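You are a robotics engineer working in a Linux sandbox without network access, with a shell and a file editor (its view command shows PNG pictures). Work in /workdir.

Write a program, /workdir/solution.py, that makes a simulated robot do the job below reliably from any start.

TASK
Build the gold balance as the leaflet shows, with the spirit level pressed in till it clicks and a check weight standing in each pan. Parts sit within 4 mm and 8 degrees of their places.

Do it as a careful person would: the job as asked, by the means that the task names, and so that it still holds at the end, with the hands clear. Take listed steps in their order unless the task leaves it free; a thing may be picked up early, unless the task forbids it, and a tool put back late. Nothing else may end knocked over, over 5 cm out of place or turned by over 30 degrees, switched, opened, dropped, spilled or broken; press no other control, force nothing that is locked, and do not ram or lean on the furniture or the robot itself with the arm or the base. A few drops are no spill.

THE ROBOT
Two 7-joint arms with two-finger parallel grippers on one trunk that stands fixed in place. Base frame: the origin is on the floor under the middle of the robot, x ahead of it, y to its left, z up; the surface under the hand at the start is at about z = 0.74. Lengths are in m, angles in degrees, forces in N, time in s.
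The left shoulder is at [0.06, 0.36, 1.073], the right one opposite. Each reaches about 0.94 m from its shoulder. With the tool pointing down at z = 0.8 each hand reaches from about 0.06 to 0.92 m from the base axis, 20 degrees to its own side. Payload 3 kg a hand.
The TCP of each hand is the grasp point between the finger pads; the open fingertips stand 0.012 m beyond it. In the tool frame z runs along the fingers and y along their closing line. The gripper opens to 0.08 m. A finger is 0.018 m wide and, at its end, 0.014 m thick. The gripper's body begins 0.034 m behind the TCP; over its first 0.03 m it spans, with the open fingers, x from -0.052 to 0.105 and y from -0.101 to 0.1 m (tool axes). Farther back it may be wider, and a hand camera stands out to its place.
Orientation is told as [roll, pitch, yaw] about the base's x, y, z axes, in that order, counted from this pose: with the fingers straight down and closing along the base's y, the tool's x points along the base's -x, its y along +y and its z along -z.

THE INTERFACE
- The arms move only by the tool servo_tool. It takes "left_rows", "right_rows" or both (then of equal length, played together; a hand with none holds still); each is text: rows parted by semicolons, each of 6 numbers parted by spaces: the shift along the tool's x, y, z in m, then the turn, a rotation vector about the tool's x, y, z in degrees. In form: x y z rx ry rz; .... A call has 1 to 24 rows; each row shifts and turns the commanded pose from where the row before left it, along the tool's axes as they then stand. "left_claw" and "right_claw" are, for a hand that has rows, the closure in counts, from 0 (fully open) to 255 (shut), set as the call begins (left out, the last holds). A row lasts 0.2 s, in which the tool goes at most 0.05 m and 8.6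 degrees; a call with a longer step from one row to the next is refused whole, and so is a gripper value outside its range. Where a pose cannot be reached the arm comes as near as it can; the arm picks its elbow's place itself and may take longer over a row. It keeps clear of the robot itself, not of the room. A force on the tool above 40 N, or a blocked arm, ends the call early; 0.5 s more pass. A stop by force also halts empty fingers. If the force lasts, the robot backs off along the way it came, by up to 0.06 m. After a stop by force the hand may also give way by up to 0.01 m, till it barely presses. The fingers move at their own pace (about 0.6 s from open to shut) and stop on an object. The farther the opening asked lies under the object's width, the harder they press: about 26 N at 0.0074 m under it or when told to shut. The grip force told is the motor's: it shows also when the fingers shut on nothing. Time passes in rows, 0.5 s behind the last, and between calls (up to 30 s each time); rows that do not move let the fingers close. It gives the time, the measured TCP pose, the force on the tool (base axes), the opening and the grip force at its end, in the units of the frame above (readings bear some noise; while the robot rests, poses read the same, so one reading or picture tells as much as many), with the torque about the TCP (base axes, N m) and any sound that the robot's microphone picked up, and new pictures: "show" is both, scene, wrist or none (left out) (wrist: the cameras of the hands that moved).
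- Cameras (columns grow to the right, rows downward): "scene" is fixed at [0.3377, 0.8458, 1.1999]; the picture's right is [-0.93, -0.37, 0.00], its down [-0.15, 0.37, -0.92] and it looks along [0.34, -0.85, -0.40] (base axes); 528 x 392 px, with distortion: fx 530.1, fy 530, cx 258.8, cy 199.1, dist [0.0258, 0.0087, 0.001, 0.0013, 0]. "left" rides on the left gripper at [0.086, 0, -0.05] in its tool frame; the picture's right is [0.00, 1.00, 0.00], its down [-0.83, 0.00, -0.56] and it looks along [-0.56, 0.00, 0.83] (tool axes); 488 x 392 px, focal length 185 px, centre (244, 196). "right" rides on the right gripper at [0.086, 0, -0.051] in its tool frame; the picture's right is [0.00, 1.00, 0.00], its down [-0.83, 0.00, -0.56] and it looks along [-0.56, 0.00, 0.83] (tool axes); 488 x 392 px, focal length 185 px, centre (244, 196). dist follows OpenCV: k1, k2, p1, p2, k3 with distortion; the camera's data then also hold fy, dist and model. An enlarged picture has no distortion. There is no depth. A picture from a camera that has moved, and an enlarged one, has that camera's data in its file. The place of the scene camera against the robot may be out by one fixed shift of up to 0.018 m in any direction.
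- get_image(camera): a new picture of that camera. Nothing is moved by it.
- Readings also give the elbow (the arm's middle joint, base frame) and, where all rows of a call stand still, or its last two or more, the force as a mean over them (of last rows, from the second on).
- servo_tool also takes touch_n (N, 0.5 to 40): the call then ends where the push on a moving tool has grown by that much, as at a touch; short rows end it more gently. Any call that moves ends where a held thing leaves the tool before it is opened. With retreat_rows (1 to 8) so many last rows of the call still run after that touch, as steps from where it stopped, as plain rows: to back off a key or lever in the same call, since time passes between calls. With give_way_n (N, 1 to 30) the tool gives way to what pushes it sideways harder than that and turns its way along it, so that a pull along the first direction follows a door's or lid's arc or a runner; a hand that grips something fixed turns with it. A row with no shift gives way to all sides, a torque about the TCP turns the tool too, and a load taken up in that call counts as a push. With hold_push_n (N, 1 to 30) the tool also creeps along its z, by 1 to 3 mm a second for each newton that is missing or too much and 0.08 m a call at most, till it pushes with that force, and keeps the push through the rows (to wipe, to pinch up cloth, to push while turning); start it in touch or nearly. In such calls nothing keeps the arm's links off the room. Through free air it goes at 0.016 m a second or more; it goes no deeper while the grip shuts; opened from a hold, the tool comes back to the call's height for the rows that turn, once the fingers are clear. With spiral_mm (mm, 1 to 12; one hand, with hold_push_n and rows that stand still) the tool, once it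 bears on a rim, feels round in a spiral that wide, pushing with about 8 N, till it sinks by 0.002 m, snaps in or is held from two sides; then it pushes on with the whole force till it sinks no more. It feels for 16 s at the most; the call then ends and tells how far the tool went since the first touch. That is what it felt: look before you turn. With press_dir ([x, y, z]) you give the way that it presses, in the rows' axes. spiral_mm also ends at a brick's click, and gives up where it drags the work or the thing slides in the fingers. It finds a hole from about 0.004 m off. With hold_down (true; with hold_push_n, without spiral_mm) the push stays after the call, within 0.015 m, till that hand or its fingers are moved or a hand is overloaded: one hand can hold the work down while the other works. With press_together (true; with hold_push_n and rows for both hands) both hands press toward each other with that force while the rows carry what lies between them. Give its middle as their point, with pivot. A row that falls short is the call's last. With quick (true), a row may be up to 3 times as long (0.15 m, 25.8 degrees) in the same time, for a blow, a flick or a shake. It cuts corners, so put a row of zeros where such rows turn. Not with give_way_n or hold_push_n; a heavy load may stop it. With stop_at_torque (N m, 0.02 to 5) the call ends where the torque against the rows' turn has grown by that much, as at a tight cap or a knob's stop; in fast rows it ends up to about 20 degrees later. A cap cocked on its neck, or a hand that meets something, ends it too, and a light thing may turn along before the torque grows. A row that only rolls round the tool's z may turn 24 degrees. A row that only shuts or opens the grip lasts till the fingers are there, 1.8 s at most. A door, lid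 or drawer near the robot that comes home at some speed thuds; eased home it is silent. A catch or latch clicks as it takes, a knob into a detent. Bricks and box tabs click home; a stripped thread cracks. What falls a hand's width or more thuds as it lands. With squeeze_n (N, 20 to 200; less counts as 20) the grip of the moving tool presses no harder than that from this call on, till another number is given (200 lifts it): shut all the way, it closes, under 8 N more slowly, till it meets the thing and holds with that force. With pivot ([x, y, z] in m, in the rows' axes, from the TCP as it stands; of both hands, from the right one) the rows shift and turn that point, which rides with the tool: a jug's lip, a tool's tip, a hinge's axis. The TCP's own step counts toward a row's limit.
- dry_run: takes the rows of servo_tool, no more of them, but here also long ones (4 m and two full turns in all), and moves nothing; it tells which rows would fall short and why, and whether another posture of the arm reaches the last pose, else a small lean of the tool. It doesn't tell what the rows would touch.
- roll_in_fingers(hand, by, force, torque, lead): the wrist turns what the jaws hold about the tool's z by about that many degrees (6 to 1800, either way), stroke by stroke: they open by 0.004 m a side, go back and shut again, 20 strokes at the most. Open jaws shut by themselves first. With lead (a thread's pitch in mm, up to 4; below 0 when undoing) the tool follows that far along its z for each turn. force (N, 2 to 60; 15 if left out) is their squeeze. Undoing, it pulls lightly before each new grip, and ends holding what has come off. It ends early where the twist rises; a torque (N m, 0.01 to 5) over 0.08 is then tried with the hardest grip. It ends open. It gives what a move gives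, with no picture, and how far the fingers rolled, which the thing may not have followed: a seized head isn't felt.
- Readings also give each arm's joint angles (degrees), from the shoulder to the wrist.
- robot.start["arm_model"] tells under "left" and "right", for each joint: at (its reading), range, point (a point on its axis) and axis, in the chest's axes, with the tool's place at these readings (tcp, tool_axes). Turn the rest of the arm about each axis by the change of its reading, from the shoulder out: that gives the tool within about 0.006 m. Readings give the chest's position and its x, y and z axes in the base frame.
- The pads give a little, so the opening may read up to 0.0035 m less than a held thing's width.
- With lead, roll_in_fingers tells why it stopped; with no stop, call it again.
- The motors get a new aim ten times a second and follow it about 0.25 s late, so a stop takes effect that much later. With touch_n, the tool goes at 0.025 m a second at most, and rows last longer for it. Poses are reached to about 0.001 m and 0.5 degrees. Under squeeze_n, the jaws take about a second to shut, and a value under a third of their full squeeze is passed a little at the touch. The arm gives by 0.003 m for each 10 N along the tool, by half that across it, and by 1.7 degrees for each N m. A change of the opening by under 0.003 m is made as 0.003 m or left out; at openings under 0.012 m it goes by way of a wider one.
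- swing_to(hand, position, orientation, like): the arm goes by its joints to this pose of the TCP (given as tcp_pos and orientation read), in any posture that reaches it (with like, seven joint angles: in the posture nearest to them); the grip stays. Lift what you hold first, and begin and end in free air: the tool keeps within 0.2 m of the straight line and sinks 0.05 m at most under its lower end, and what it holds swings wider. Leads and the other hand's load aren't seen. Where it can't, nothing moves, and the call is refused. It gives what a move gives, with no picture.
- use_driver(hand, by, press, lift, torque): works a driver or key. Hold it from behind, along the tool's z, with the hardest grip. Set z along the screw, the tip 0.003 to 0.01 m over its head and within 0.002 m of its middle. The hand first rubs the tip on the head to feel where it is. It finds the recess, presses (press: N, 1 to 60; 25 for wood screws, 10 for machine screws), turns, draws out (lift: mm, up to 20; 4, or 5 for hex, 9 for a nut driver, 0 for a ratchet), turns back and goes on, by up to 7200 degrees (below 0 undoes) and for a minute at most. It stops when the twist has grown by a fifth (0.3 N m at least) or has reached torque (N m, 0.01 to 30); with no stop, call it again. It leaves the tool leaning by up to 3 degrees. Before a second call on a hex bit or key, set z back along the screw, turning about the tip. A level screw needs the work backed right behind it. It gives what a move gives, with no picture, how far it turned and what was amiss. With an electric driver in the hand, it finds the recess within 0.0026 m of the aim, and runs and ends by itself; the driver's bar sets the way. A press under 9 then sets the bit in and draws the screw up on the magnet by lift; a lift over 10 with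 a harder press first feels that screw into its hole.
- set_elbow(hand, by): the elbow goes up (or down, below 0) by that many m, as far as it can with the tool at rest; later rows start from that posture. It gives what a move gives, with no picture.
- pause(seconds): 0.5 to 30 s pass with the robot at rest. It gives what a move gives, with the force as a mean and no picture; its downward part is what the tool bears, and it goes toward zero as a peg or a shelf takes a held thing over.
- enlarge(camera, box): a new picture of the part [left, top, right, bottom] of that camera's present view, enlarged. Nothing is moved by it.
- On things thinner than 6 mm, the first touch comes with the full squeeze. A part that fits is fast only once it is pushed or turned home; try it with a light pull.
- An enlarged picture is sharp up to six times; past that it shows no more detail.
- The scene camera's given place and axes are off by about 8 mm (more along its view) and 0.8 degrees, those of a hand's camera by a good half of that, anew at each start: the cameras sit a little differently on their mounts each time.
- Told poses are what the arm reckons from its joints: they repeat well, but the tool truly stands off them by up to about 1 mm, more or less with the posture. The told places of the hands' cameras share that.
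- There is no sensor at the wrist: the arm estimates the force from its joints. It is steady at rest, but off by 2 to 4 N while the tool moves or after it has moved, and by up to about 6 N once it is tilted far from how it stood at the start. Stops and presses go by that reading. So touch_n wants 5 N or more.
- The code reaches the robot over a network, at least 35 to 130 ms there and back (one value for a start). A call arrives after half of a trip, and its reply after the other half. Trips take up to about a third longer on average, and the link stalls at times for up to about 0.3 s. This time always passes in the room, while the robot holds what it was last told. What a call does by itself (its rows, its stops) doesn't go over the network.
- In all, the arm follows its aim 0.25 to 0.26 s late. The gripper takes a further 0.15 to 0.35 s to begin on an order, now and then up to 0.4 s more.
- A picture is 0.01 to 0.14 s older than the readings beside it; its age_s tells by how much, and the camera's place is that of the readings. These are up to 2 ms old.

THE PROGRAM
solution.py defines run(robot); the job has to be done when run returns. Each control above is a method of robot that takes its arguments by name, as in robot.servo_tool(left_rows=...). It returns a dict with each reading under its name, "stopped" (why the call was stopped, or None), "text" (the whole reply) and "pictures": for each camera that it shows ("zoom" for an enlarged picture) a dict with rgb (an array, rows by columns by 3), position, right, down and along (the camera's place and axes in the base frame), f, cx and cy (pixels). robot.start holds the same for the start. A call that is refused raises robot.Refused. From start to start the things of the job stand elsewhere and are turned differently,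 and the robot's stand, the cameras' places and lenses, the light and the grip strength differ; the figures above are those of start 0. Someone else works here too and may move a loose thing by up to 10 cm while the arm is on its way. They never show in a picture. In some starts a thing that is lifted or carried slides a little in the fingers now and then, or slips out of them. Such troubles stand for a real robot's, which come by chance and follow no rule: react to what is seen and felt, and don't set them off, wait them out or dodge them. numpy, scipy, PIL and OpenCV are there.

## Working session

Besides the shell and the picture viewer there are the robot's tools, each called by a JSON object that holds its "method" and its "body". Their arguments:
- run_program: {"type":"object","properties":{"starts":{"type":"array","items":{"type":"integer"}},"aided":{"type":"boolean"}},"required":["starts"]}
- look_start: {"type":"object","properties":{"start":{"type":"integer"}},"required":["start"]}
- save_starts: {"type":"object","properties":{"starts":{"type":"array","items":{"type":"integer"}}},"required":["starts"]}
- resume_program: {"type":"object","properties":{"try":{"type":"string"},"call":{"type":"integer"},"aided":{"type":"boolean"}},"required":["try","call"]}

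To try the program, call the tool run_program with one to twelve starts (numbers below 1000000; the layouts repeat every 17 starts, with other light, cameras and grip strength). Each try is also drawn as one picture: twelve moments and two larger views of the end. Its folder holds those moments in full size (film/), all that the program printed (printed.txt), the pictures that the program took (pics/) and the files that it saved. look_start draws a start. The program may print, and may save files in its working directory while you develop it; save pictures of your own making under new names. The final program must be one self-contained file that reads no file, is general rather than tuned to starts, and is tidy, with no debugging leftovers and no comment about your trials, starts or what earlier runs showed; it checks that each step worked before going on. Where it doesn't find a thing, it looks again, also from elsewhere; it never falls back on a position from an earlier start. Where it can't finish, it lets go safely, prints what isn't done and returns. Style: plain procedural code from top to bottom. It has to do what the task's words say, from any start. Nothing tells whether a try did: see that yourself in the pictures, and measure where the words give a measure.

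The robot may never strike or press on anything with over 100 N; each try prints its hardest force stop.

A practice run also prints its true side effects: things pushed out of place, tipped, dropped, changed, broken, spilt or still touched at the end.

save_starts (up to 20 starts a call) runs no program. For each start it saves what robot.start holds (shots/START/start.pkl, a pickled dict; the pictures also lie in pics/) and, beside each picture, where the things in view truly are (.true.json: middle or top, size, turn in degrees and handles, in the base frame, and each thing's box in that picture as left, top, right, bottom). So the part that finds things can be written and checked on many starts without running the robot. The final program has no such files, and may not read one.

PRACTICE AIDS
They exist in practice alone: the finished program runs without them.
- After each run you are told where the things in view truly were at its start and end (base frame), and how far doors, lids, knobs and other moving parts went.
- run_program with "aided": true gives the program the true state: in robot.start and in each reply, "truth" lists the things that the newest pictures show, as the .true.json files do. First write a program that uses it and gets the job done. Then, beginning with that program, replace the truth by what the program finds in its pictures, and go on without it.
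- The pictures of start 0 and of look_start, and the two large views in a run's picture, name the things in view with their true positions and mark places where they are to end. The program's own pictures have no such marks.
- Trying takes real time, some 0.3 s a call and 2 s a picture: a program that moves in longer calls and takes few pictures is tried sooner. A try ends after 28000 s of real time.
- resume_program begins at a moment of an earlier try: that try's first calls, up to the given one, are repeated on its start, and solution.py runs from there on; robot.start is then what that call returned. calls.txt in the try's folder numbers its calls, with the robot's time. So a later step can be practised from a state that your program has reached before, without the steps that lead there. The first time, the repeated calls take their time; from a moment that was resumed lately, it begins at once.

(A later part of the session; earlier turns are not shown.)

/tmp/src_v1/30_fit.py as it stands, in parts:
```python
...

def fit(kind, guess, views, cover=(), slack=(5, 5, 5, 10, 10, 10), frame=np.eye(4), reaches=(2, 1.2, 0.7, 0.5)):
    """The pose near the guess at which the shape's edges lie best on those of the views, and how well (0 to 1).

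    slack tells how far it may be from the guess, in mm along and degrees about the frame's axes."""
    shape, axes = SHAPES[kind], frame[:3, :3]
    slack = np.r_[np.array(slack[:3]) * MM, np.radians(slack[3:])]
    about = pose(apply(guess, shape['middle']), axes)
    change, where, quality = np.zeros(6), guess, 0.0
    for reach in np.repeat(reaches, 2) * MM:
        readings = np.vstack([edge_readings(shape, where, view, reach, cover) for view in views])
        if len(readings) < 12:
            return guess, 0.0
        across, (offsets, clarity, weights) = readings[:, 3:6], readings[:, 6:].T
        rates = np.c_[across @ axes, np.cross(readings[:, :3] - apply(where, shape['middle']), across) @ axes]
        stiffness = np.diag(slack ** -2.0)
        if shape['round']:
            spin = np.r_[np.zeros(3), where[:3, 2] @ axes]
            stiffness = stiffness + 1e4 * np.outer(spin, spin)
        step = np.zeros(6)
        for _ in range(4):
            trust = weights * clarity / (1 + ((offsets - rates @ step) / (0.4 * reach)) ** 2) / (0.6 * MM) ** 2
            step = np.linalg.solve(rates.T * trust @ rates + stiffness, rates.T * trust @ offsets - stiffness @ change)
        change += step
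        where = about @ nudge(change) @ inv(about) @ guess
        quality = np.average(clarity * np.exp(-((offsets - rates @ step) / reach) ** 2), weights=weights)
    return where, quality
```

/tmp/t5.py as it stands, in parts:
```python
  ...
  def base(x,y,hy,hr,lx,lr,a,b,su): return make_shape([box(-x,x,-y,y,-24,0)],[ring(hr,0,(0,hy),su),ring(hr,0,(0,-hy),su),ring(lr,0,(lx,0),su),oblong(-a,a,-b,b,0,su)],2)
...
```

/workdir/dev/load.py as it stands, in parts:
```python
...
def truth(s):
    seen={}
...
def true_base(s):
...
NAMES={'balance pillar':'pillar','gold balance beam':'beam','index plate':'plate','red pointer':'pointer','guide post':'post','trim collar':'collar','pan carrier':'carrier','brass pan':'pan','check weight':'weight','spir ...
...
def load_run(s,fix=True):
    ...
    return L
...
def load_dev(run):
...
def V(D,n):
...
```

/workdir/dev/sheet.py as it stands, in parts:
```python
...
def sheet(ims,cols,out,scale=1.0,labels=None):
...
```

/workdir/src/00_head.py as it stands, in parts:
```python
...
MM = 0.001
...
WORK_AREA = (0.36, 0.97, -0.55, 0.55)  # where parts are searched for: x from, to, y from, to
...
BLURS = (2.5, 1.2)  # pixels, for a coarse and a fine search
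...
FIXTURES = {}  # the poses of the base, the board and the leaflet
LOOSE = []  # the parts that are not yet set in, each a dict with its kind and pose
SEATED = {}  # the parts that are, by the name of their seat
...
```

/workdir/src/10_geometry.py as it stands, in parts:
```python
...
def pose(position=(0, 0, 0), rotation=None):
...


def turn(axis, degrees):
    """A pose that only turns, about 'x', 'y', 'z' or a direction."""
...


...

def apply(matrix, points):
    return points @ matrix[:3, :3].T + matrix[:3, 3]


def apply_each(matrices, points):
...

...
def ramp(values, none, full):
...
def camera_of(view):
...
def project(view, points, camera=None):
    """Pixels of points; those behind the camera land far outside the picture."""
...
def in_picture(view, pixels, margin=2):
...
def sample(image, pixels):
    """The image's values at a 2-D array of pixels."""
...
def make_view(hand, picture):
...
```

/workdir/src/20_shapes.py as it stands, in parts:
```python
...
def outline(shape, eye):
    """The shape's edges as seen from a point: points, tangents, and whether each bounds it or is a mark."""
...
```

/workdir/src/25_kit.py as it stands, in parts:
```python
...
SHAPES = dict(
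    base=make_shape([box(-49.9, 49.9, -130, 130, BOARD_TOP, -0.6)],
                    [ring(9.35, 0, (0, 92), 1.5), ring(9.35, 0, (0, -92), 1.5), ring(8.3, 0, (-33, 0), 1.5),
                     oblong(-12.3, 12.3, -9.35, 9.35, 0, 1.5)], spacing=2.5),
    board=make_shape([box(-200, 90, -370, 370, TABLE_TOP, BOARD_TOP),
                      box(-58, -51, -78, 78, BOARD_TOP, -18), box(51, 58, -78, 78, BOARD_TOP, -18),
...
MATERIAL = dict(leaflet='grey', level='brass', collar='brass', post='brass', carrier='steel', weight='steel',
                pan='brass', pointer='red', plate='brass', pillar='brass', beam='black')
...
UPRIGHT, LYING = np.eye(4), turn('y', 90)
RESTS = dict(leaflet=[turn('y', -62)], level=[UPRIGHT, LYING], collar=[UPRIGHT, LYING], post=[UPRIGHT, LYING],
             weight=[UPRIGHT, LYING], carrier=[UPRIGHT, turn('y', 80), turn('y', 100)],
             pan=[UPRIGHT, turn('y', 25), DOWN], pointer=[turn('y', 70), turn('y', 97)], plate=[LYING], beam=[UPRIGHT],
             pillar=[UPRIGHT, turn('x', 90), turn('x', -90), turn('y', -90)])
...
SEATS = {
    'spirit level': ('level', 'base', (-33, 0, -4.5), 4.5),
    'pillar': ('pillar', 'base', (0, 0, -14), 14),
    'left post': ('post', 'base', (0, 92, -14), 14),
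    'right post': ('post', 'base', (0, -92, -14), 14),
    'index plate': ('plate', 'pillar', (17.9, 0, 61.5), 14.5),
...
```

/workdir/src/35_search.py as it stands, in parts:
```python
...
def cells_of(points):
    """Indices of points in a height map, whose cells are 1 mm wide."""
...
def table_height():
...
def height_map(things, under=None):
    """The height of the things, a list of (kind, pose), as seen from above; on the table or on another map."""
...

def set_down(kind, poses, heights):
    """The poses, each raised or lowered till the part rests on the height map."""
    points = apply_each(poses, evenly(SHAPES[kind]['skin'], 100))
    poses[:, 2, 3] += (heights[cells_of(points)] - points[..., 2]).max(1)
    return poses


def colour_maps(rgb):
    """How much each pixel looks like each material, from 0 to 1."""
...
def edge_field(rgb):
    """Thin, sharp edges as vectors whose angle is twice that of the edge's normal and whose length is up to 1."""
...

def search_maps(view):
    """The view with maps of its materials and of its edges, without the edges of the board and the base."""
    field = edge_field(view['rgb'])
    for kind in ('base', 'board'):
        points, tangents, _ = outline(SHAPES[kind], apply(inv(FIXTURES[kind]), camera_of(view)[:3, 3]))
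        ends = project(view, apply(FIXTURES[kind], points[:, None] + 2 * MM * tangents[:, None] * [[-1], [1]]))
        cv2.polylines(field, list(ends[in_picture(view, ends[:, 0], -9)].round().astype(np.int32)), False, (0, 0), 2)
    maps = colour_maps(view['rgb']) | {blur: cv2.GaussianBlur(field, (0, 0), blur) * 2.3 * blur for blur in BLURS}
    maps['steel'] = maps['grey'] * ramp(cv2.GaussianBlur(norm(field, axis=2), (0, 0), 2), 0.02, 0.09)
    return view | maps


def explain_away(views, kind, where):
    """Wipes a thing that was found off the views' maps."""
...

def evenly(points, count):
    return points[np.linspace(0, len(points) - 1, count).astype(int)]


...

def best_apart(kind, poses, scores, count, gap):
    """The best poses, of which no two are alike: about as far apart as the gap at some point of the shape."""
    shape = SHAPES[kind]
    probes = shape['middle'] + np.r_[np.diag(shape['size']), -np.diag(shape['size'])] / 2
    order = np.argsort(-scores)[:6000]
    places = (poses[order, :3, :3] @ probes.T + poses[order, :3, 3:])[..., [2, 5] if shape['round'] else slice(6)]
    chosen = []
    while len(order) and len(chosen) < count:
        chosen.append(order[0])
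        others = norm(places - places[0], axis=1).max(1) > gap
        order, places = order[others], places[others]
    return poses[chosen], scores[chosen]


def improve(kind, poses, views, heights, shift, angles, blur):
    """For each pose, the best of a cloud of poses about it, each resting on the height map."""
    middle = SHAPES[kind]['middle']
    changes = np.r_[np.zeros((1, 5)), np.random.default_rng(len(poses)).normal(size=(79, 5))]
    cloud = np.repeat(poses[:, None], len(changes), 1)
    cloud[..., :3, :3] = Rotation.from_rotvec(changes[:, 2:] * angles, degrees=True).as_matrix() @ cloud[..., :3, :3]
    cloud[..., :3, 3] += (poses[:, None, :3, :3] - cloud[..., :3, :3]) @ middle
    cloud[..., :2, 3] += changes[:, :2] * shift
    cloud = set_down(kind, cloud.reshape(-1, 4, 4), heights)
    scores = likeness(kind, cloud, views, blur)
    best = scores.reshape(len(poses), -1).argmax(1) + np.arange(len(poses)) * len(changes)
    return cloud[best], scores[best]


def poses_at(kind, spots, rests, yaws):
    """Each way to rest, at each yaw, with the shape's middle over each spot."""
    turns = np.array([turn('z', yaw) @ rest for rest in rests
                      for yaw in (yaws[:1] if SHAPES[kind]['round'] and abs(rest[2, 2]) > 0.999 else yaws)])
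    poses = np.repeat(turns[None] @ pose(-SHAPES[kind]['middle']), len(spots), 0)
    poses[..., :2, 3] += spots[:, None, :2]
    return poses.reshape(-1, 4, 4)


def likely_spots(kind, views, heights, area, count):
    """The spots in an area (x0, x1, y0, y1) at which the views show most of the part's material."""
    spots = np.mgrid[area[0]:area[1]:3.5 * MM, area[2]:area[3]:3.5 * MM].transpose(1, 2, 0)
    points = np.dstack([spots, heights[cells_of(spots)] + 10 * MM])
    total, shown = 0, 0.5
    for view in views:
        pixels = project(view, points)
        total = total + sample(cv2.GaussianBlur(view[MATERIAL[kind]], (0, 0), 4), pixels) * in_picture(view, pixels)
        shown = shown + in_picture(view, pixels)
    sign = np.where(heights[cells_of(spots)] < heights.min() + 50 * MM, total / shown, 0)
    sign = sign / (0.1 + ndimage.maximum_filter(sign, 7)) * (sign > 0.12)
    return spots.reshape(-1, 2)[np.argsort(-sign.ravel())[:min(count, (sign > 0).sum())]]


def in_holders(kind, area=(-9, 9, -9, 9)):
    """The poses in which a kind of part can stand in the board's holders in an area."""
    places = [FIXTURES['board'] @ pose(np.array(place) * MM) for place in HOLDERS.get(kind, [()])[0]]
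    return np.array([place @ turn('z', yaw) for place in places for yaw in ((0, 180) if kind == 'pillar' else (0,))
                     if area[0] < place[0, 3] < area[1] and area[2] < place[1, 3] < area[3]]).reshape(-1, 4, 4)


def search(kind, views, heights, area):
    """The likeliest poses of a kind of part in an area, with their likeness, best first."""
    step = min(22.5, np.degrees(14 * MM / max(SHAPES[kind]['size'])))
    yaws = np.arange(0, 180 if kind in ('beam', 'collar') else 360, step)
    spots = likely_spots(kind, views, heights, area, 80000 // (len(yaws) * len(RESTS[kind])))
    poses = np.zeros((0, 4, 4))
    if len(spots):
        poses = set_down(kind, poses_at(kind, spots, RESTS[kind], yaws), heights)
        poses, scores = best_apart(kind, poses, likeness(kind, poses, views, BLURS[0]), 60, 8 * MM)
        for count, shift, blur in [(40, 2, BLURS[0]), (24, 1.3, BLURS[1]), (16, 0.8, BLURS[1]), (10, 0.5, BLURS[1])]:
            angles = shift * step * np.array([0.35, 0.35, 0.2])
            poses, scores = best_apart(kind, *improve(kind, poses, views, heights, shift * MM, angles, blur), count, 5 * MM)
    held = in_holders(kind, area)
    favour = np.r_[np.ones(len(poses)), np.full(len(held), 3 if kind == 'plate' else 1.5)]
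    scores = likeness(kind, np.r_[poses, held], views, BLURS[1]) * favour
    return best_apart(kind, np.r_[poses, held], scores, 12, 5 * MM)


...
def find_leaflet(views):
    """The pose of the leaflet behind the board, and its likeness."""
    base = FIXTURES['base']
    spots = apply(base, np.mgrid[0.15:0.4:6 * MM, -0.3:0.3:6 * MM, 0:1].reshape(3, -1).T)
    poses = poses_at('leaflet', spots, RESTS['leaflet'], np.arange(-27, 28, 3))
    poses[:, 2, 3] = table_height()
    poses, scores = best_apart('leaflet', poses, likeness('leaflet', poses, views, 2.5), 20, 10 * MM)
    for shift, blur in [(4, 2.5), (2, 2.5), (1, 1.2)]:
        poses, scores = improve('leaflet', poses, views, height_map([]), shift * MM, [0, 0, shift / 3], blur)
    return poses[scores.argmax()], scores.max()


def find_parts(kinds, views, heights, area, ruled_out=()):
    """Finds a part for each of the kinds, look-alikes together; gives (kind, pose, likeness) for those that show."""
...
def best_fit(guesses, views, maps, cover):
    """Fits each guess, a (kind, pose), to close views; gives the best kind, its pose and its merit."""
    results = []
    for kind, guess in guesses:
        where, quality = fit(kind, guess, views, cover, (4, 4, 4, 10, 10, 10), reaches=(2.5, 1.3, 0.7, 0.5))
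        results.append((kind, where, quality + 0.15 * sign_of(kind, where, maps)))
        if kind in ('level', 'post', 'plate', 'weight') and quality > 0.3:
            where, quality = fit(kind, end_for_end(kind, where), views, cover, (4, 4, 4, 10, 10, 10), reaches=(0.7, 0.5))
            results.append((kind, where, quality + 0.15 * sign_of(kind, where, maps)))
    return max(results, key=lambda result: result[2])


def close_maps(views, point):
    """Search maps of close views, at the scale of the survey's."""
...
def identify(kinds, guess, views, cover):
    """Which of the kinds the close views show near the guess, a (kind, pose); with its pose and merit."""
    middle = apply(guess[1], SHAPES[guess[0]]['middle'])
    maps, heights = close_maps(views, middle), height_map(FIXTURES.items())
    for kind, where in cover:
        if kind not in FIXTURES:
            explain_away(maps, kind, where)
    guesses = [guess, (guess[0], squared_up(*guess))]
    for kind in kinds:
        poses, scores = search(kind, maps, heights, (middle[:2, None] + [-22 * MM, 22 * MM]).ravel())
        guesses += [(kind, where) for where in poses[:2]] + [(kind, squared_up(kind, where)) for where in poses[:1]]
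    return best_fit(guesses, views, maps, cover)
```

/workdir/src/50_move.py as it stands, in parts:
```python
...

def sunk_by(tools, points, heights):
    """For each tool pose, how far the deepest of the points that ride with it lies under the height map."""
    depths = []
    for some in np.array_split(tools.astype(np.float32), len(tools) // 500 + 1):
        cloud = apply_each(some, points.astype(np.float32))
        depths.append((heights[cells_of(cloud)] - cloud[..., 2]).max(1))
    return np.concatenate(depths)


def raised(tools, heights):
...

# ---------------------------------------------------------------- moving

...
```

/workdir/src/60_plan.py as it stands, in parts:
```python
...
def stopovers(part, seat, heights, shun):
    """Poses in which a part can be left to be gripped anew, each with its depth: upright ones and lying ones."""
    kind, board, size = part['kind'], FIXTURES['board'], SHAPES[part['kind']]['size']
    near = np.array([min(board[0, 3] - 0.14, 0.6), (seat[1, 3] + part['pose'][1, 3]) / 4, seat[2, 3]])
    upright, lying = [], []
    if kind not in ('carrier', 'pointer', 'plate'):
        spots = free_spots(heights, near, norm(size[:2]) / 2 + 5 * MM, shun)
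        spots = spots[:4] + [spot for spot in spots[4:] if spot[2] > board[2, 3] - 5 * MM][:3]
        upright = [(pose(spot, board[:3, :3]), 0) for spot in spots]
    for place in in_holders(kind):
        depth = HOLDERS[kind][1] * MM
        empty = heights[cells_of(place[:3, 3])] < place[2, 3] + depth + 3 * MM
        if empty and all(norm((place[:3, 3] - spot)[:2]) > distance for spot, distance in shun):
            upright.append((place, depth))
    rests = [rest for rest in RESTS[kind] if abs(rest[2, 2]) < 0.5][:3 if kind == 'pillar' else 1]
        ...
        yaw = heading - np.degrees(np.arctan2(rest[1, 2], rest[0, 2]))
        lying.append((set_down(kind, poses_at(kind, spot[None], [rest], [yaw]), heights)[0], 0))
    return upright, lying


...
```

```bash
cd /workdir; cat dev/t12.py | head -30; python - <<'E'
import re
p='/workdir/src/35_search.py'; s=open(p).read()
s=s.replace('''    points = apply_each(poses, evenly(SHAPES[kind]['skin'], 100))
    poses[:, 2, 3] += (heights[cells_of(points)] - points[..., 2]).max(1)
    return poses
''','''    return raised(poses, sunk_by(poses, evenly(SHAPES[kind]['skin'], 100), heights))
''')
s=s.replace('''def set_down(kind''','''def sunk_by(poses, points, heights):
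    """For each pose, how far the deepest of the points that ride with it lies under the height map."""
    depths = []
    for some in np.array_split(poses.astype(np.float32), len(poses) // 500 + 1):
        cloud = apply_each(some, points.astype(np.float32))
        depths.append((heights[cells_of(cloud)] - cloud[..., 2]).max(1))
    return np.concatenate(depths)


def set_down(kind''')
s=s.replace('''    maps['steel'] = maps['grey'] * ramp(cv2.GaussianBlur(norm(field, axis=2), (0, 0), 2), 0.02, 0.09)
''','''    busy = cv2.GaussianBlur(norm(field, axis=2), (0, 0), 2)
    bent = cv2.GaussianBlur(norm(field, axis=2), (0, 0), 6) - norm(cv2.GaussianBlur(field, (0, 0), 6), axis=2)
    maps['steel'] = maps['grey'] * ramp(busy, 0.02, 0.09) * ramp(bent, BENT[0], BENT[1])
''')
open(p,'w').write(s)
p='/workdir/src/50_move.py'; s=open(p).read()
a=s.index('def sunk_by'); b=s.index('# ---------------------------------------------------------------- moving')
s=s[:a].rstrip()+'\n\n\n'+s[b:]
open(p,'w').write(s)
p='/workdir/src/10_geometry.py'; s=open(p).read()
s=s.replace('''def apply(matrix''','''def raised(matrices, heights):
    lifted = matrices.copy()
    lifted[..., 2, 3] += heights
    return lifted


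def apply(matrix''')
open(p,'w').write(s)
p='/workdir/src/25_kit.py'; s=open(p).read()
s=s.replace("carrier=[UPRIGHT, turn('y', 80), turn('y', 100)]","carrier=[UPRIGHT, turn('y', 80), turn('y', 65), turn('y', 100)]")
open(p,'w').write(s)
E
cat > dev/t16.py <<'E'
exec(open('/workdir/dev/load.py').read())
BENT=eval(sys.argv[1])
for s in map(int,sys.argv[2:]):
    L=load_run(s); FIXTURES.clear(); F,Lo=pickle.load(open(f'/workdir/dev/cache_{s}.pkl','rb')); FIXTURES.update(F)
    maps=[search_maps(make_view(l[1],l[4])) for l in L if l[0]=='survey']
    explain_away(maps,'leaflet',F['leaflet'])
    for p in Lo:
        if p['kind'] not in ('carrier','weight'): explain_away(maps,p['kind'],p['pose'])
    H=height_map(FIXTURES.items()); out=f'{s}:'
    for kind in ('carrier','weight'):
        out+=f'  {kind}:'; seen=[]
        for w,sc in zip(*search(kind,maps,H,WORK_AREA)):
            c=apply(w,SHAPES[kind]['middle'])
            if any(norm(c-x)<0.017 for x in seen): continue
            seen.append(c)
            d,n=min((norm(c-t['centre']),NAMES[t['name']]) for t in truth(s) if t['name'] in NAMES)
            out+=' %.0f%s'%(sc*100,n[0].upper()+'%.0f'%(d*1000) if d<0.02 else '(%.0f,%.0f)'%tuple(c[:2]*1000))
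    print(out,flush=True)
E
export OMP_NUM_THREADS=1; (python dev/t16.py "(-1,0)" 1 7 14 16 2 12 > /tmp/o1 &  python dev/t16.py "(0.003,0.02)" 1 7 14 16 2 12 > /tmp/o2; wait); cat /tmp/o1; echo; cat /tmp/o2
```

```text
exec(open('/workdir/dev/load.py').read())
OUT={}
for s in (map(int,sys.argv[1:]) if len(sys.argv)>1 else STARTS):
    L=load_run(s); B=true_base(s); FIXTURES.clear(); FIXTURES.update(base=B,board=B); SEATED.clear(); DEV['log'].clear()
    find_loose_parts([make_view(l[1],l[4]) for l in L if l[0]=='survey'])
    DEV['last']=truth(s)
    bad=[]
    for p in LOOSE:
        c=apply(p['pose'],SHAPES[p['kind']]['middle']); T=[t for t in truth(s) if NAMES.get(t['name'])==p['kind']]
        d=min([norm(c-t['centre']) for t in T],default=9)
        if d>0.006: bad.append((p['kind'],(c*1000).round(),round(d*1000)))
    print(s,len(LOOSE),bad,'\n   ',DEV['log'][-1],flush=True)
    pickle.dump((dict(FIXTURES),list(LOOSE)),open(f'/workdir/dev/cache_{s}.pkl','wb'))
1:  carrier: 20C1 15C5 11(491,305) 10(921,175) 10(950,8) 1(803,-179) 0(803,-227)  weight: 17W3 16W1 12(854,-152) 11(931,167) 10(952,-1)
7:  carrier: 19C1 16C2 12(888,-141) 12(909,-227) 12(903,-200) 11(881,-114) 0(703,-227) -0(703,-179)  weight: 24W1 22W2 12(654,81) 10(913,-245) 10(654,-70) 10(890,-145)
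14:  carrier: 19C1 13(873,-146) 13(872,-167) 12(876,-196) 12(872,-221) 12(702,-27) 0(753,-327) -0(753,-279)  weight: 29W1 24W2 15(703,-29) 14(703,-51) 10(804,-225)
16:  carrier: 26C1 19C2 13(434,-521) 11(493,-179) 11(492,-123) 11(970,-31) 0(803,-129) -0(803,-177)  weight: 21W1 16C15 13W3 12(967,-37)
2:  carrier: 25C1 22C1 13(914,151) 13(930,15) 13W5 13(944,-118) 0(803,-129) 0(803,-177)  weight: 21W1 18W2 11(922,139) 11(929,14) 11(914,145) 11(941,-15)
12:  carrier: 18C1 16C2 13(936,-251) 13(922,-118) 12(925,-140) 12(377,-549) 0(753,-277) 0(753,-229)  weight: 24W2 20W1 14C7 12(702,36) 12(904,64) 10(927,-178) 10(936,-257) 10(925,-143)

1:  carrier: 20C1 14C5 12(470,-534) 12(975,-47) 11(966,-37) 1(803,-179) 0(803,-227)  weight: 17W3 16W1 12(854,-152) 9(925,186) 9(935,163)
7:  carrier: 19C1 16C2 14W10 12(924,-254) 11(917,-249) 10(890,-109) 10(842,56) 0(703,-227) -0(703,-179)  weight: 24W1 22W2 12(654,75) 11(914,-244) 10(655,52)
14:  carrier: 19C1 17C1 12(699,-27) 12W8 0(753,-327) -0(753,-279)  weight: 29W1 24W2 15(703,-28) 15(703,-51)
16:  carrier: 25C2 20C2 0(803,-129) -0(803,-177)  weight: 21W1 18C16 13W3 13C15
2:  carrier: 24C0 14W2 13(971,-47) 12(918,123) 12(918,98) 0(803,-129) 0(803,-177)  weight: 21W1 18W2 12(922,139) 11(920,120) 11(941,-15)
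12:  carrier: 17C2 16C1 13(937,-130) 11(942,-263) 11(911,25) 11(926,-114) 11(702,26) 0(753,-277) 0(753,-229)  weight: 24W2 20W1 14C7 13(702,36) 11(938,-260)
```

```bash
cd /workdir; python - <<'E'
p='/workdir/src/35_search.py'; s=open(p).read()
a=s.index('def best_apart'); b=s.index('def improve')
s=s[:a]+'''def best_apart(kind, poses, scores, count, gap):
    """The best poses, of which no two are within the gap of each other all over, and few at any one spot."""
    shape = SHAPES[kind]
    probes = shape['middle'] + np.r_[np.diag(shape['size']), -np.diag(shape['size'])] / 2
    order = np.argsort(-scores)[:12000]
    places = (poses[order, :3, :3] @ probes.T + poses[order, :3, 3:])[..., [2, 5] if shape['round'] else slice(6)]
    chosen, crowd = [], np.zeros(len(order))
    while len(order) and len(chosen) < count:
        chosen.append(order[0])
        crowd += norm((places - places[0]).mean(2), axis=1) < 15 * MM
        others = (norm(places - places[0], axis=1).max(1) > gap) & (crowd < count / 4)
        order, places, crowd = order[others], places[others], crowd[others]
    return poses[chosen], scores[chosen]


'''+s[b:]
s=s.replace('''def sunk_by(''','''def ground_map():
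    """The heights on which loose parts may rest; they don't rest on the leaflet's slope."""
    leaflet = height_map([('leaflet', FIXTURES['leaflet'])]) > table_height() + 8 * MM
    return height_map(FIXTURES.items()) + np.float32(0.1) * leaflet


def sunk_by(''')
s=s.replace("maps, heights = close_maps(views, middle), height_map(FIXTURES.items())","maps, heights = close_maps(views, middle), ground_map()")
s=s.replace("BENT[0], BENT[1]","0.003, 0.02")
open(p,'w').write(s)
E
sed -i 's/H=height_map(FIXTURES.items())/H=ground_map()/; s/^BENT=.*//; s/argv\[2:\]/argv[1:]/' dev/t16.py
export OMP_NUM_THREADS=1; (python dev/t16.py  1 7 14 16 2 12 0 > /tmp/o1 &  /usr/bin/time -f %MkB python dev/t16.py 3 5 6 10 13 15 > /tmp/o2 2>&1; wait); cat /tmp/o1 /tmp/o2 | sed 's/ -\?[01]([0-9,-]*)//g'
```

```text
1:  carrier: 20C1 14C5 12(470,-534) 10(966,-38) 9W16 8W10  weight: 17W3 16W1 12(854,-152) 9C9
7:  carrier: 19C1 16C2 14W10 11(915,-248) 11(889,-106) 10(651,80) 9W10  weight: 24W1 22W2 14(654,75) 10(655,52) 9(664,-47)
14:  carrier: 19C1 17C1 12(701,-27) 12W8 9(700,-7) 9(882,-67)  weight: 29W1 24W2 15(703,-28) 15(703,-51) 10(804,-225)
16:  carrier: 25C1 20C2 12W5 11(872,-135) 10(420,-521) 9(775,-159)  weight: 21W1 18C16 13W3 13C15 7(752,124)
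2:  carrier: 24C0 14W2 10(957,-189) 10(763,124) 10(919,101)  weight: 21W1 18W2 10(751,98) 9(755,129) 8(745,-55)
12:  carrier: 17C2 16C1 11(940,-263) 11(702,26) 10(926,-128)  weight: 24W2 20W1 14C7 14C9 13(703,26) 10(704,-1)
0:  carrier: 18C0 16C1 16W8 11(912,140) 11(886,-53)  weight: 23W1 22W1 12(799,-242) 11C8 9(703,65)
bash: line 133: /usr/bin/time: No such file or directory
```

```bash
cd /workdir; export OMP_NUM_THREADS=1; python dev/t16.py 3 5 6 10 13 15 | sed 's/ -\?[01]([0-9,-]*)//g' & python - <<'E'
exec(open('/workdir/dev/load.py').read())
s=2
L=load_run(s); F,Lo=pickle.load(open(f'/workdir/dev/cache_{s}.pkl','rb')); FIXTURES.update(F)
T=[t for t in truth(s) if t['name']=='pan carrier']; print([(t['centre'],t['tilt']) for t in T])
ims=[]
c=np.mean([t['centre'] for t in T],0)
for l in L:
    if l[0]=='survey':
        v=make_view(l[1],l[4])
        if in_picture(v,project(v,c[None]),40)[0]:
            m=search_maps(v); ims+=[v['rgb'],(m['steel']*255).astype(np.uint8)]
sheet(ims[:6],2,'/tmp/a.png')
E
wait
```

```text
[([0.875, -0.141, 0.765], 0), ([0.84, -0.247, 0.756], 80)]
3:  carrier: 32C2 27C2 14W12 12(652,29) 11(661,21) 10(641,-147) 9(630,1)  weight: 23W1 17W9 13(655,35) 11(661,-119) 10(656,16) 10(648,-151)
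5:  carrier: 22C2 13W13 13W12 13W12 11C7 9(650,118)  weight: 29W1 20W1 12C3 12(890,-46) 10(662,111)
6:  carrier: 18C0 12C2 12W9 9(652,78)  weight: 22W1 20W1 12(654,88) 12(654,66)
10:  carrier: 18C2 16C1 12(651,26) 11(641,-150) 10(660,-152)  weight: 24W1 22W2 13(654,20) 12(653,-116) 12(647,-151) 11(656,-1)
13:  carrier: 19C1 18C1 15W10 10(603,-148) 9W10 8(597,31) 8(643,-88) 8(616,-75)  weight: 25W2 25W1 14(692,-188) 10(592,-152) 9(608,-111)
15:  carrier: 18C1 12C1 10W8 9(651,78) 9(876,-183) 8(642,29)  weight: 20W1 19W1 11(654,90) 11(654,67) 10C9
```

View /tmp/a.png

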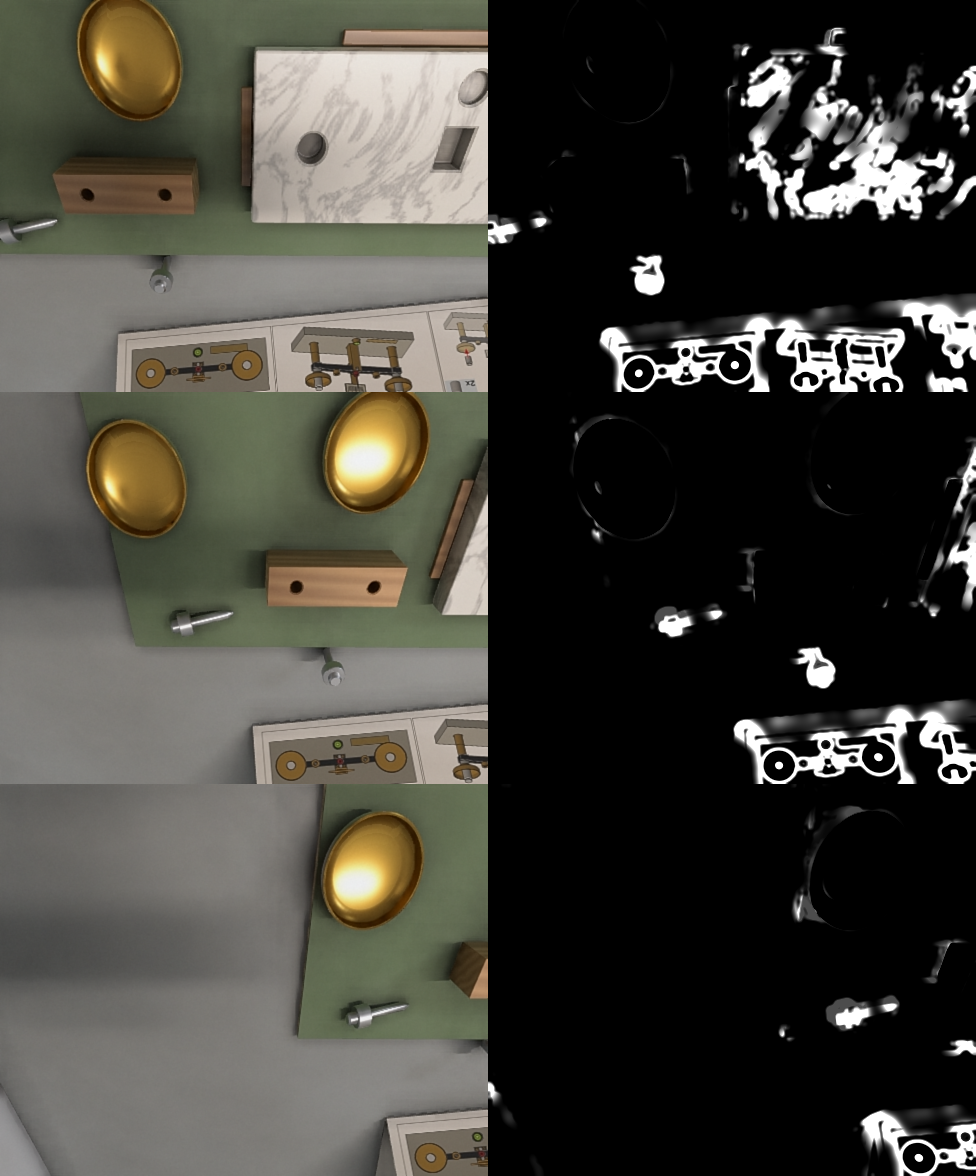

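```bash
cd /workdir; python - <<'E'
p='/workdir/src/35_search.py'; s=open(p).read()
a=s.index('def likely_spots'); b=s.index('def in_holders')
s=s[:a]+'''def likely_poses(kind, rest, yaws, views, heights, area):
    """Poses of a part that rests in one way, at those spots in an area (x0, x1, y0, y1) that show its material."""
    shape = SHAPES[kind]
    bulk = apply(rest, shape['inside'])[:, 2].mean() - apply(rest, shape['skin'])[:, 2].min()
    spots = np.mgrid[area[0]:area[1]:3.5 * MM, area[2]:area[3]:3.5 * MM].transpose(1, 2, 0)
    points = np.dstack([spots, heights[cells_of(spots)] + bulk])
    total, shown = 0, 0.5
    for view in views:
        pixels = project(view, points)
        total = total + sample(cv2.GaussianBlur(view[MATERIAL[kind]], (0, 0), 4), pixels) * in_picture(view, pixels)
        shown = shown + in_picture(view, pixels)
    sign = np.where(heights[cells_of(spots)] < heights.min() + 50 * MM, total / shown, 0)
    sign = sign / (0.1 + ndimage.maximum_filter(sign, 7)) * (sign > 0.12)
    yaws = yaws[:1] if shape['round'] and abs(rest[2, 2]) > 0.999 else yaws
    count = min(70000 // (len(yaws) * len(RESTS[kind])), 4000, (sign > 0).sum())
    return poses_at(kind, spots.reshape(-1, 2)[np.argsort(-sign.ravel())[:count]], rest, yaws)


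'''+s[b:]
a=s.index('def poses_at'); b=s.index('def likely_poses')
s=s[:a]+'''def poses_at(kind, spots, rest, yaws):
    """Poses that rest in one way, at each yaw, with the shape's middle over each spot."""
    turns = np.array([turn('z', yaw) @ rest @ pose(-SHAPES[kind]['middle']) for yaw in yaws])
    poses = np.repeat(turns[None], len(spots), 0)
    poses[..., :2, 3] += spots[:, None, :2]
    return poses.reshape(-1, 4, 4)


'''+s[b:]
s=s.replace('''    spots = likely_spots(kind, views, heights, area, 80000 // (len(yaws) * len(RESTS[kind])))
    poses = np.zeros((0, 4, 4))
    if len(spots):
        poses = set_down(kind, poses_at(kind, spots, RESTS[kind], yaws), heights)
''','''    poses = np.concatenate([likely_poses(kind, rest, yaws, views, heights, area) for rest in RESTS[kind]])
    if len(poses):
        poses = set_down(kind, poses, heights)
''')
s=s.replace("poses_at('leaflet', spots, RESTS['leaflet'], np.arange(-27, 28, 3))","poses_at('leaflet', spots, RESTS['leaflet'][0], np.arange(-27, 28, 3))")
a=s.index('def search_maps'); b=s.index('def evenly')
s=s[:a]+'''def silhouette(view, kind, where):
    """The pixels that a thing covers, and a few round them."""
    mask = np.zeros(view['rgb'].shape[:2], np.uint8)
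    for corners in SHAPES[kind]['corners']:
        pixels = np.clip(project(view, apply(where, corners)), -9999, 9999)
        cv2.fillConvexPoly(mask, cv2.convexHull(pixels.round().astype(np.int32)), 1)
    return cv2.dilate(mask, np.ones((5, 5))) > 0


def search_maps(view):
    """The view with maps of its materials and of its edges, without the edges of the board and the base."""
    field = edge_field(view['rgb']).astype(np.float32)
    for kind in ('base', 'board'):
        points, tangents, _ = outline(SHAPES[kind], apply(inv(FIXTURES[kind]), camera_of(view)[:3, 3]))
        ends = project(view, apply(FIXTURES[kind], points[:, None] + 2 * MM * tangents[:, None] * [[-1], [1]]))
        cv2.polylines(field, list(ends[in_picture(view, ends[:, 0], -9)].round().astype(np.int32)), False, (0, 0), 2)
    maps = colour_maps(view['rgb']) | {blur: cv2.GaussianBlur(field, (0, 0), blur) * 2.3 * blur for blur in BLURS}
    busy = cv2.GaussianBlur(norm(field, axis=2), (0, 0), 2)
    bent = cv2.GaussianBlur(norm(field, axis=2), (0, 0), 6) - norm(cv2.GaussianBlur(field, (0, 0), 6), axis=2)
    maps['steel'] = maps['grey'] * ramp(busy, 0.02, 0.09) * ramp(bent, 0.003, 0.02)
    maps['steel'][silhouette(view, 'base', FIXTURES['base'])] *= 0.6
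    return view | maps


def explain_away(views, kind, where):
    """Wipes a thing that was found off the views' maps."""
    for view in views:
        mask = silhouette(view, kind, where)
        for name in ('brass', 'steel', 'black', 'red') + (() if kind == 'leaflet' else BLURS):
            view[name][mask] *= 0.5 if kind == 'leaflet' else 0


'''+s[b:]
open(p,'w').write(s)
p='/workdir/src/60_plan.py'; s=open(p).read()
s=s.replace("poses_at(kind, spot[None], [rest], [yaw])","poses_at(kind, spot[None], rest, [yaw])")
open(p,'w').write(s)
E
cat > dev/t12.py <<'E'
exec(open('/workdir/dev/load.py').read())
import resource
for s in map(int,sys.argv[1:]):
    t0=time.time()
    L=load_run(s); B=true_base(s); FIXTURES.clear(); FIXTURES.update(base=B,board=B); SEATED.clear(); LOOSE.clear()
    maps=[search_maps(make_view(l[1],l[4])) for l in L if l[0]=='survey']; del L
    FIXTURES['leaflet']=find_leaflet(maps)[0]; explain_away(maps,'leaflet',FIXTURES['leaflet'])
    found=find_parts([SEATS[n][0] for n in SEATS],maps,ground_map(),WORK_AREA)
    out=[]
    for k,w,sc in found:
        c=apply(w,SHAPES[k]['middle']); d=min([norm(c-t['centre']) for t in truth(s) if NAMES.get(t['name'])==k],default=9)
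        if d>0.006 or sc<0.16: out.append('%s%.0f %s d%.0f'%(k,sc*100,(c*1000).round(),d*1000))
    print(s,len(found),out,'%.0fs'%(time.time()-t0),resource.getrusage(0).ru_maxrss//1000,'MB',{k:v.dtype for k,v in maps[0].items() if isinstance(v,np.ndarray) and v.dtype==float and v.size>100},flush=True)
E
export OMP_NUM_THREADS=1; (python dev/t12.py  1 7 14 16 2 12 0 > /tmp/o1 2>&1 & python dev/t12.py 3 5 6 10 13 15 > /tmp/o2 2>&1; wait); cat /tmp/o1 /tmp/o2
```

```text
1 15 ['carrier14 [ 816. -276.  760.] d5', 'weight16 [684.  14. 765.] d1'] 38s 459 MB {}
7 15 ['carrier16 [781.  89. 747.] d2'] 42s 611 MB {}
14 15 [] 36s 614 MB {}
16 15 ['beam15 [659.  22. 768.] d1', 'pillar25 [799. 253. 804.] d10', 'weight13 [704.   0. 766.] d3'] 31s 614 MB {}
2 15 [] 33s 615 MB {}
12 15 [] 26s 623 MB {}
0 15 [] 29s 644 MB {}
3 15 ['weight17 [ 470. -104.  764.] d9'] 37s 460 MB {}
5 15 ['carrier13 [500.  -9. 762.] d312'] 42s 610 MB {}
6 15 ['carrier12 [ 781. -156.  747.] d2'] 36s 611 MB {}
10 15 ['carrier16 [ 781. -169.  748.] d1'] 32s 613 MB {}
13 15 [] 32s 618 MB {}
15 15 ['carrier12 [ 741. -214.  756.] d1'] 28s 619 MB {}
```

```bash
cd /workdir; python - <<'E'
p='/workdir/src/30_fit.py'; s=open(p).read()
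s=s.replace('''slack=(5, 5, 5, 10, 10, 10), frame=np.eye(4), reaches=(2, 1.2, 0.7, 0.5)):''','''slack=(4, 4, 4, 10, 10, 10), reaches=(2, 1.2, 0.7, 0.5), about=None):''')
s=s.replace('''    slack tells how far it may be from the guess, in mm along and degrees about the frame's axes."""
    shape, axes = SHAPES[kind], frame[:3, :3]
    slack = np.r_[np.array(slack[:3]) * MM, np.radians(slack[3:])]
    about = pose(apply(guess, shape['middle']), axes)
''','''    slack tells how far it may be from the guess, in mm along and degrees about the axes of a frame at its middle,
    or of the frame given as about."""
    shape, slack = SHAPES[kind], np.r_[np.array(slack[:3]) * MM, np.radians(slack[3:])]
    about = pose(apply(guess, shape['middle'])) if about is None else about
    axes = about[:3, :3]
''')
s=s.replace("np.cross(readings[:, :3] - apply(where, shape['middle']), across)","np.cross(readings[:, :3] - apply(about, change[:3]), across)")
open(p,'w').write(s)
p='/workdir/src/35_search.py'; s=open(p).read()
s=s.replace("cover, (4, 4, 4, 10, 10, 10), reaches","cover, reaches")
open(p,'w').write(s)
E
cat > dev/t17.py <<'E'
exec(open('/workdir/dev/load.py').read())
def variants(kind,view,tool,hold):
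    down=tool[2,:3]*[1,0,1]; pads=tool@pose((0,0,5*MM))@turn('y',np.degrees(np.arctan2(-down[0],-down[2])))
    a=fit(kind,tool@hold,[view],(),(0.7,0.3,0.5,0.5,1.5,0.5),(1.5,1,0.6),pads)
    b=fit(kind,tool@hold,[view],(),(0.7,0.3,4,0.5,10,0.5),(6,4,2.5,1.5,1,0.6),pads)
    c=fit(kind,tool@hold,[view],(),(4,0.3,6,0.5,12,0.5),(6,4,2.5,1.5,1,0.6),pads)
    return pads,[a,b,c]
rng=np.random.default_rng(0); R=[]
for run in sys.argv[1:]:
    D=load_dev(run); seen=collections.Counter()
    for n,v in enumerate(D['views']):
        if 'inhand' not in v: continue
        kind,tool,hold,where,_=v['inhand']; seen[kind]+=1
        if seen[kind]>2: continue
        view=V(D,n); pads,_=None,None
        down=tool[2,:3]*[1,0,1]; pads=tool@pose((0,0,5*MM))@turn('y',np.degrees(np.arctan2(-down[0],-down[2])))
        for mode,(dx,dz,ry) in dict(none=(0,0,0),down=(0,4,0),rot=(0,1,8*rng.choice([-1,1])),side=(3*rng.choice([-1,1]),0,0)).items():
            h=inv(tool)@pads@inv(pose((dx*MM,0,dz*MM))@turn('y',ry))@inv(pads)@where
            _,res=variants(kind,view,tool,h)
            foot=lambda w:(w[:3,3]-where[:3,3])*1000
            R.append((kind,mode,[(norm(foot(w)[:2]),abs(foot(w)[2]),q) for w,q in res]))
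pickle.dump(R,open('/tmp/R_%s.pkl'%sys.argv[1],'wb'))
E
export OMP_NUM_THREADS=1; (python dev/t17.py 011_start3 011_start7 > /tmp/o1 2>&1 & python dev/t17.py 011_start15 011_start16 011_start6 > /tmp/o2 2>&1; wait); cat /tmp/o1 /tmp/o2; cat > /tmp/an.py <<'E'
import pickle,glob,numpy as np
R=sum([pickle.load(open(f,'rb')) for f in glob.glob('/tmp/R_011*.pkl')],[])
np.set_printoptions(precision=2,suppress=True,linewidth=200)
for mode in ('none','down','rot','side'):
    A=np.array([r[2] for r in R if r[1]==mode]); print(mode,len(A))
    for i,n in enumerate('abc'): print('  ',n,'xy',np.percentile(A[:,i,0],[50,80,95]),'z',np.percentile(A[:,i,1],[50,80,95]),'gain',np.percentile(A[:,i,2]-A[:,0,2],[5,20,50,80,95,100]))
    for tb,tc in [(9,0.13),(0.05,0.13),(0.08,0.1),(0.03,0.1),(0.05,9)]:
        sc=A[:,:,2]-[0,tb,tb+tc if tb<9 else tc]; k=sc.argmax(1); E=A[np.arange(len(A)),k]
        print('     th',tb,tc,'xy',np.percentile(E[:,0],[50,80,95,100]),'z',np.percentile(E[:,1],[50,80,95,100]))
E
python /tmp/an.py
```

```text
none 68
   a xy [0.14 0.27 0.44] z [0.08 0.17 0.77] gain [0. 0. 0. 0. 0. 0.]
   b xy [0.28 0.75 1.19] z [0.23 0.62 2.49] gain [-0.   -0.    0.    0.01  0.05  0.16]
   c xy [0.67 1.39 2.65] z [0.67 1.49 4.55] gain [-0.01  0.    0.01  0.02  0.05  0.16]
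     th 9 0.13 xy [0.14 0.27 0.69 1.21] z [0.08 0.17 0.93 5.02]
     th 0.05 0.13 xy [0.14 0.3  0.73 1.76] z [0.08 0.21 1.23 4.71]
     th 0.08 0.1 xy [0.14 0.27 0.53 0.81] z [0.08 0.18 0.93 4.71]
     th 0.03 0.1 xy [0.14 0.3  0.73 1.76] z [0.08 0.21 1.23 4.71]
     th 0.05 9 xy [0.14 0.3  0.73 1.76] z [0.08 0.21 1.23 4.71]
down 68
   a xy [0.35 0.69 1.55] z [3.87 4.05 4.34] gain [0. 0. 0. 0. 0. 0.]
   b xy [0.35 0.96 2.49] z [0.33 2.15 4.75] gain [0.03 0.07 0.19 0.4  0.54 0.63]
   c xy [0.84 2.29 4.56] z [0.95 2.32 5.02] gain [0.04 0.08 0.21 0.37 0.55 0.63]
     th 9 0.13 xy [0.63 1.36 3.43 5.47] z [1.4  4.   4.45 6.2 ]
     th 0.05 0.13 xy [0.37 0.81 2.28 6.11] z [0.33 3.31 4.3  5.19]
     th 0.08 0.1 xy [0.38 0.81 2.28 6.11] z [0.43 4.   4.34 5.19]
     th 0.03 0.1 xy [0.37 0.88 2.49 6.11] z [0.33 1.86 4.33 5.28]
     th 0.05 9 xy [0.35 0.79 2.28 6.11] z [0.33 3.66 4.3  5.19]
rot 68
   a xy [2.07 4.43 6.82] z [1.07 1.58 4.95] gain [0. 0. 0. 0. 0. 0.]
   b xy [0.31 0.87 3.41] z [0.29 1.05 3.64] gain [-0.    0.05  0.11  0.18  0.26  0.38]
   c xy [0.72 1.77 5.25] z [0.7  1.62 4.9 ] gain [0.01 0.05 0.11 0.18 0.27 0.39]
     th 9 0.13 xy [1.26 2.6  6.78 7.35] z [0.82 1.66 4.84 7.05]
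     th 0.05 0.13 xy [0.37 1.11 6.46 7.35] z [0.33 1.44 4.48 5.75]
     th 0.08 0.1 xy [0.45 1.96 6.78 7.35] z [0.38 1.5  4.61 5.75]
     th 0.03 0.1 xy [0.34 0.9  5.8  7.43] z [0.3  1.13 3.83 5.75]
     th 0.05 9 xy [0.37 1.11 6.46 7.35] z [0.33 1.44 4.48 5.75]
side 68
   a xy [1.56 2.98 3.71] z [0.41 0.73 1.27] gain [0. 0. 0. 0. 0. 0.]
   b xy [1.68 2.94 3.4 ] z [1.58 2.17 3.9 ] gain [-0.04 -0.02  0.01  0.08  0.22  0.4 ]
   c xy [0.64 1.55 4.69] z [0.58 1.52 4.82] gain [0.01 0.03 0.06 0.14 0.28 0.46]
     th 9 0.13 xy [1.36 2.7  4.07 8.03] z [0.45 0.9  4.07 8.42]
     th 0.05 0.13 xy [1.39 2.63 3.66 5.54] z [0.58 1.78 3.9  6.31]
     th 0.08 0.1 xy [1.39 2.7  3.68 5.54] z [0.51 1.46 3.68 6.31]
     th 0.03 0.1 xy [1.37 2.49 3.14 5.54] z [0.73 1.9  3.9  6.31]
     th 0.05 9 xy [1.41 2.7  3.66 5.54] z [0.61 1.78 3.9  6.31]
```

```bash
cd /workdir; sed -n '/^STEP left post/,/^STEP right post/p' runs/011_start7/log.txt | cut -c1-150 | head; sed -n '/^STEP spirit/,/^STEP pillar/p' runs/011_start15/log.txt | cut -c1-150 | head -5;  sed -n '/^STEP right post/,/^STEP index/p' runs/011_start3/log.txt | cut -c1-150 | head -12; sed -n '/^STEP right carrier/,/^STEP left pan/p' runs/011_start15/log.txt | cut -c1-150 | sed -n '7,12p';  grep -h "^pregrasp" runs/011_start*/log.txt | awk '$3<0.55 {print $2,$3}' | tr '\n' ';'
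```

```text
STEP left post 604.4
plan post left STOP [533 162 749] t0 0.08 w18 grip [0 0 36] lean0 tw6 -> lean0 tw0 
pregrasp@101 post 0.82 [-0.07 0.18 0.02]
grasped 17.5 18.0 [-0.79 -1.09 -0.03]
inhand@102 0.71 [-0.05 -0.28 0.22 -0.57] slid 0.74 [-1.96 -0.14 1.97 0.12] prior err[-0.37 0.12 0.44] tilt 0/0 fit err[-0.43 -0.16 0.22] tilt 0/0
  call {'touch_n': 6} | row 3 (left hand): touch
lowered [0.60 -1.08 -0.20] [-0.70 0.20 0.20]
located@103 left post post 0.78 [533.2 161.3 782.8] err[0.22 0.32 -0.18] tilt 0/0
plan post left final 0.29 w18 grip [0 0 36] lean0 tw35 -> lean0 tw-22 
pregrasp@106 post 0.74 [-0.37 -0.02 -0.07]
STEP spirit level 380.7
plan level left final 2.07 w16 grip [0 0 17] lean1 tw-32 -> lean0 tw8 
pregrasp@83 level 0.00 [0.00 0.00 0.00]
located@84 left level level 0.78 [629.9 170.5 756.3] err[-0.08 0.50 0.28] tilt 0/0
plan level left final 2.03 w16 grip [0 0 17] lean0 tw-21 -> lean0 tw8 
STEP right post 568.4
plan post left final 6.6 w18 grip [-7 0 34] lean50 tw86 -> lean40 tw61 
pregrasp@101 post 0.62 [-0.07 -0.08 -0.06]
grasped 17.3 18.0 [-0.24 -0.15 -0.17]
inhand@102 0.75 [0.20 0.17 0.64 -0.77] slid 0.85 [-1.44 0.10 2.59 -0.59] prior err[0.71 0.20 1.09] tilt 0/0 fit err[0.88 0.46 0.48] tilt 1/0
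parent base 0.32 [-0.07 0.57 -0.00]
inhand@127 0.77 [-0.13 0.17 0.25 -0.32] slid 0.82 [-1.42 0.10 1.78 0.02] prior err[1.57 0.65 -0.20] tilt 0/1 fit err[1.75 0.90 -0.31] tilt 0/1
parent base 0.62 [0.31 0.40 0.00]
  call {'touch_n': 6} | row 3 (left hand): touch
lowered [0.55 -0.06 0.30] [1.00 1.50 3.5]
located@128 left post post 0.89 [679.1 -129.8 792.5] err[1.05 0.19 -0.48] tilt 0/0
off seat right post [-0.13 -0.47 0.22] 0.25
lowered [0.56 0.16 -0.45] [-0.20 0.10 0.10]
located@147 right carrier carrier 0.55 [519.2 -18.4 755.6] err[0.25 -0.41 -0.38] tilt 79/80
plan carrier right final 7.0 w18 grip [-7 0 45] lean39 tw52 -> lean40 tw-2 short6
pregrasp@150 carrier 0.44 [0.09 -0.32 -0.03]
located@151 right carrier carrier 0.54 [519.3 -18.4 755.6] err[0.26 -0.37 -0.39] tilt 80/80
plan carrier right final 7.2 w18 grip [-7 0 45] lean35 tw52 -> lean45 tw-2 short6
collar 0.08;level 0.00;beam 0.53;carrier 0.49;carrier 0.44;carrier 0.49;weight 0.52;beam 0.45;plate 0.54;carrier 0.52;beam 0.54;carrier 0.46;carrier 0.45;weight 0.48;plate 0.40;plate 0.54;
```

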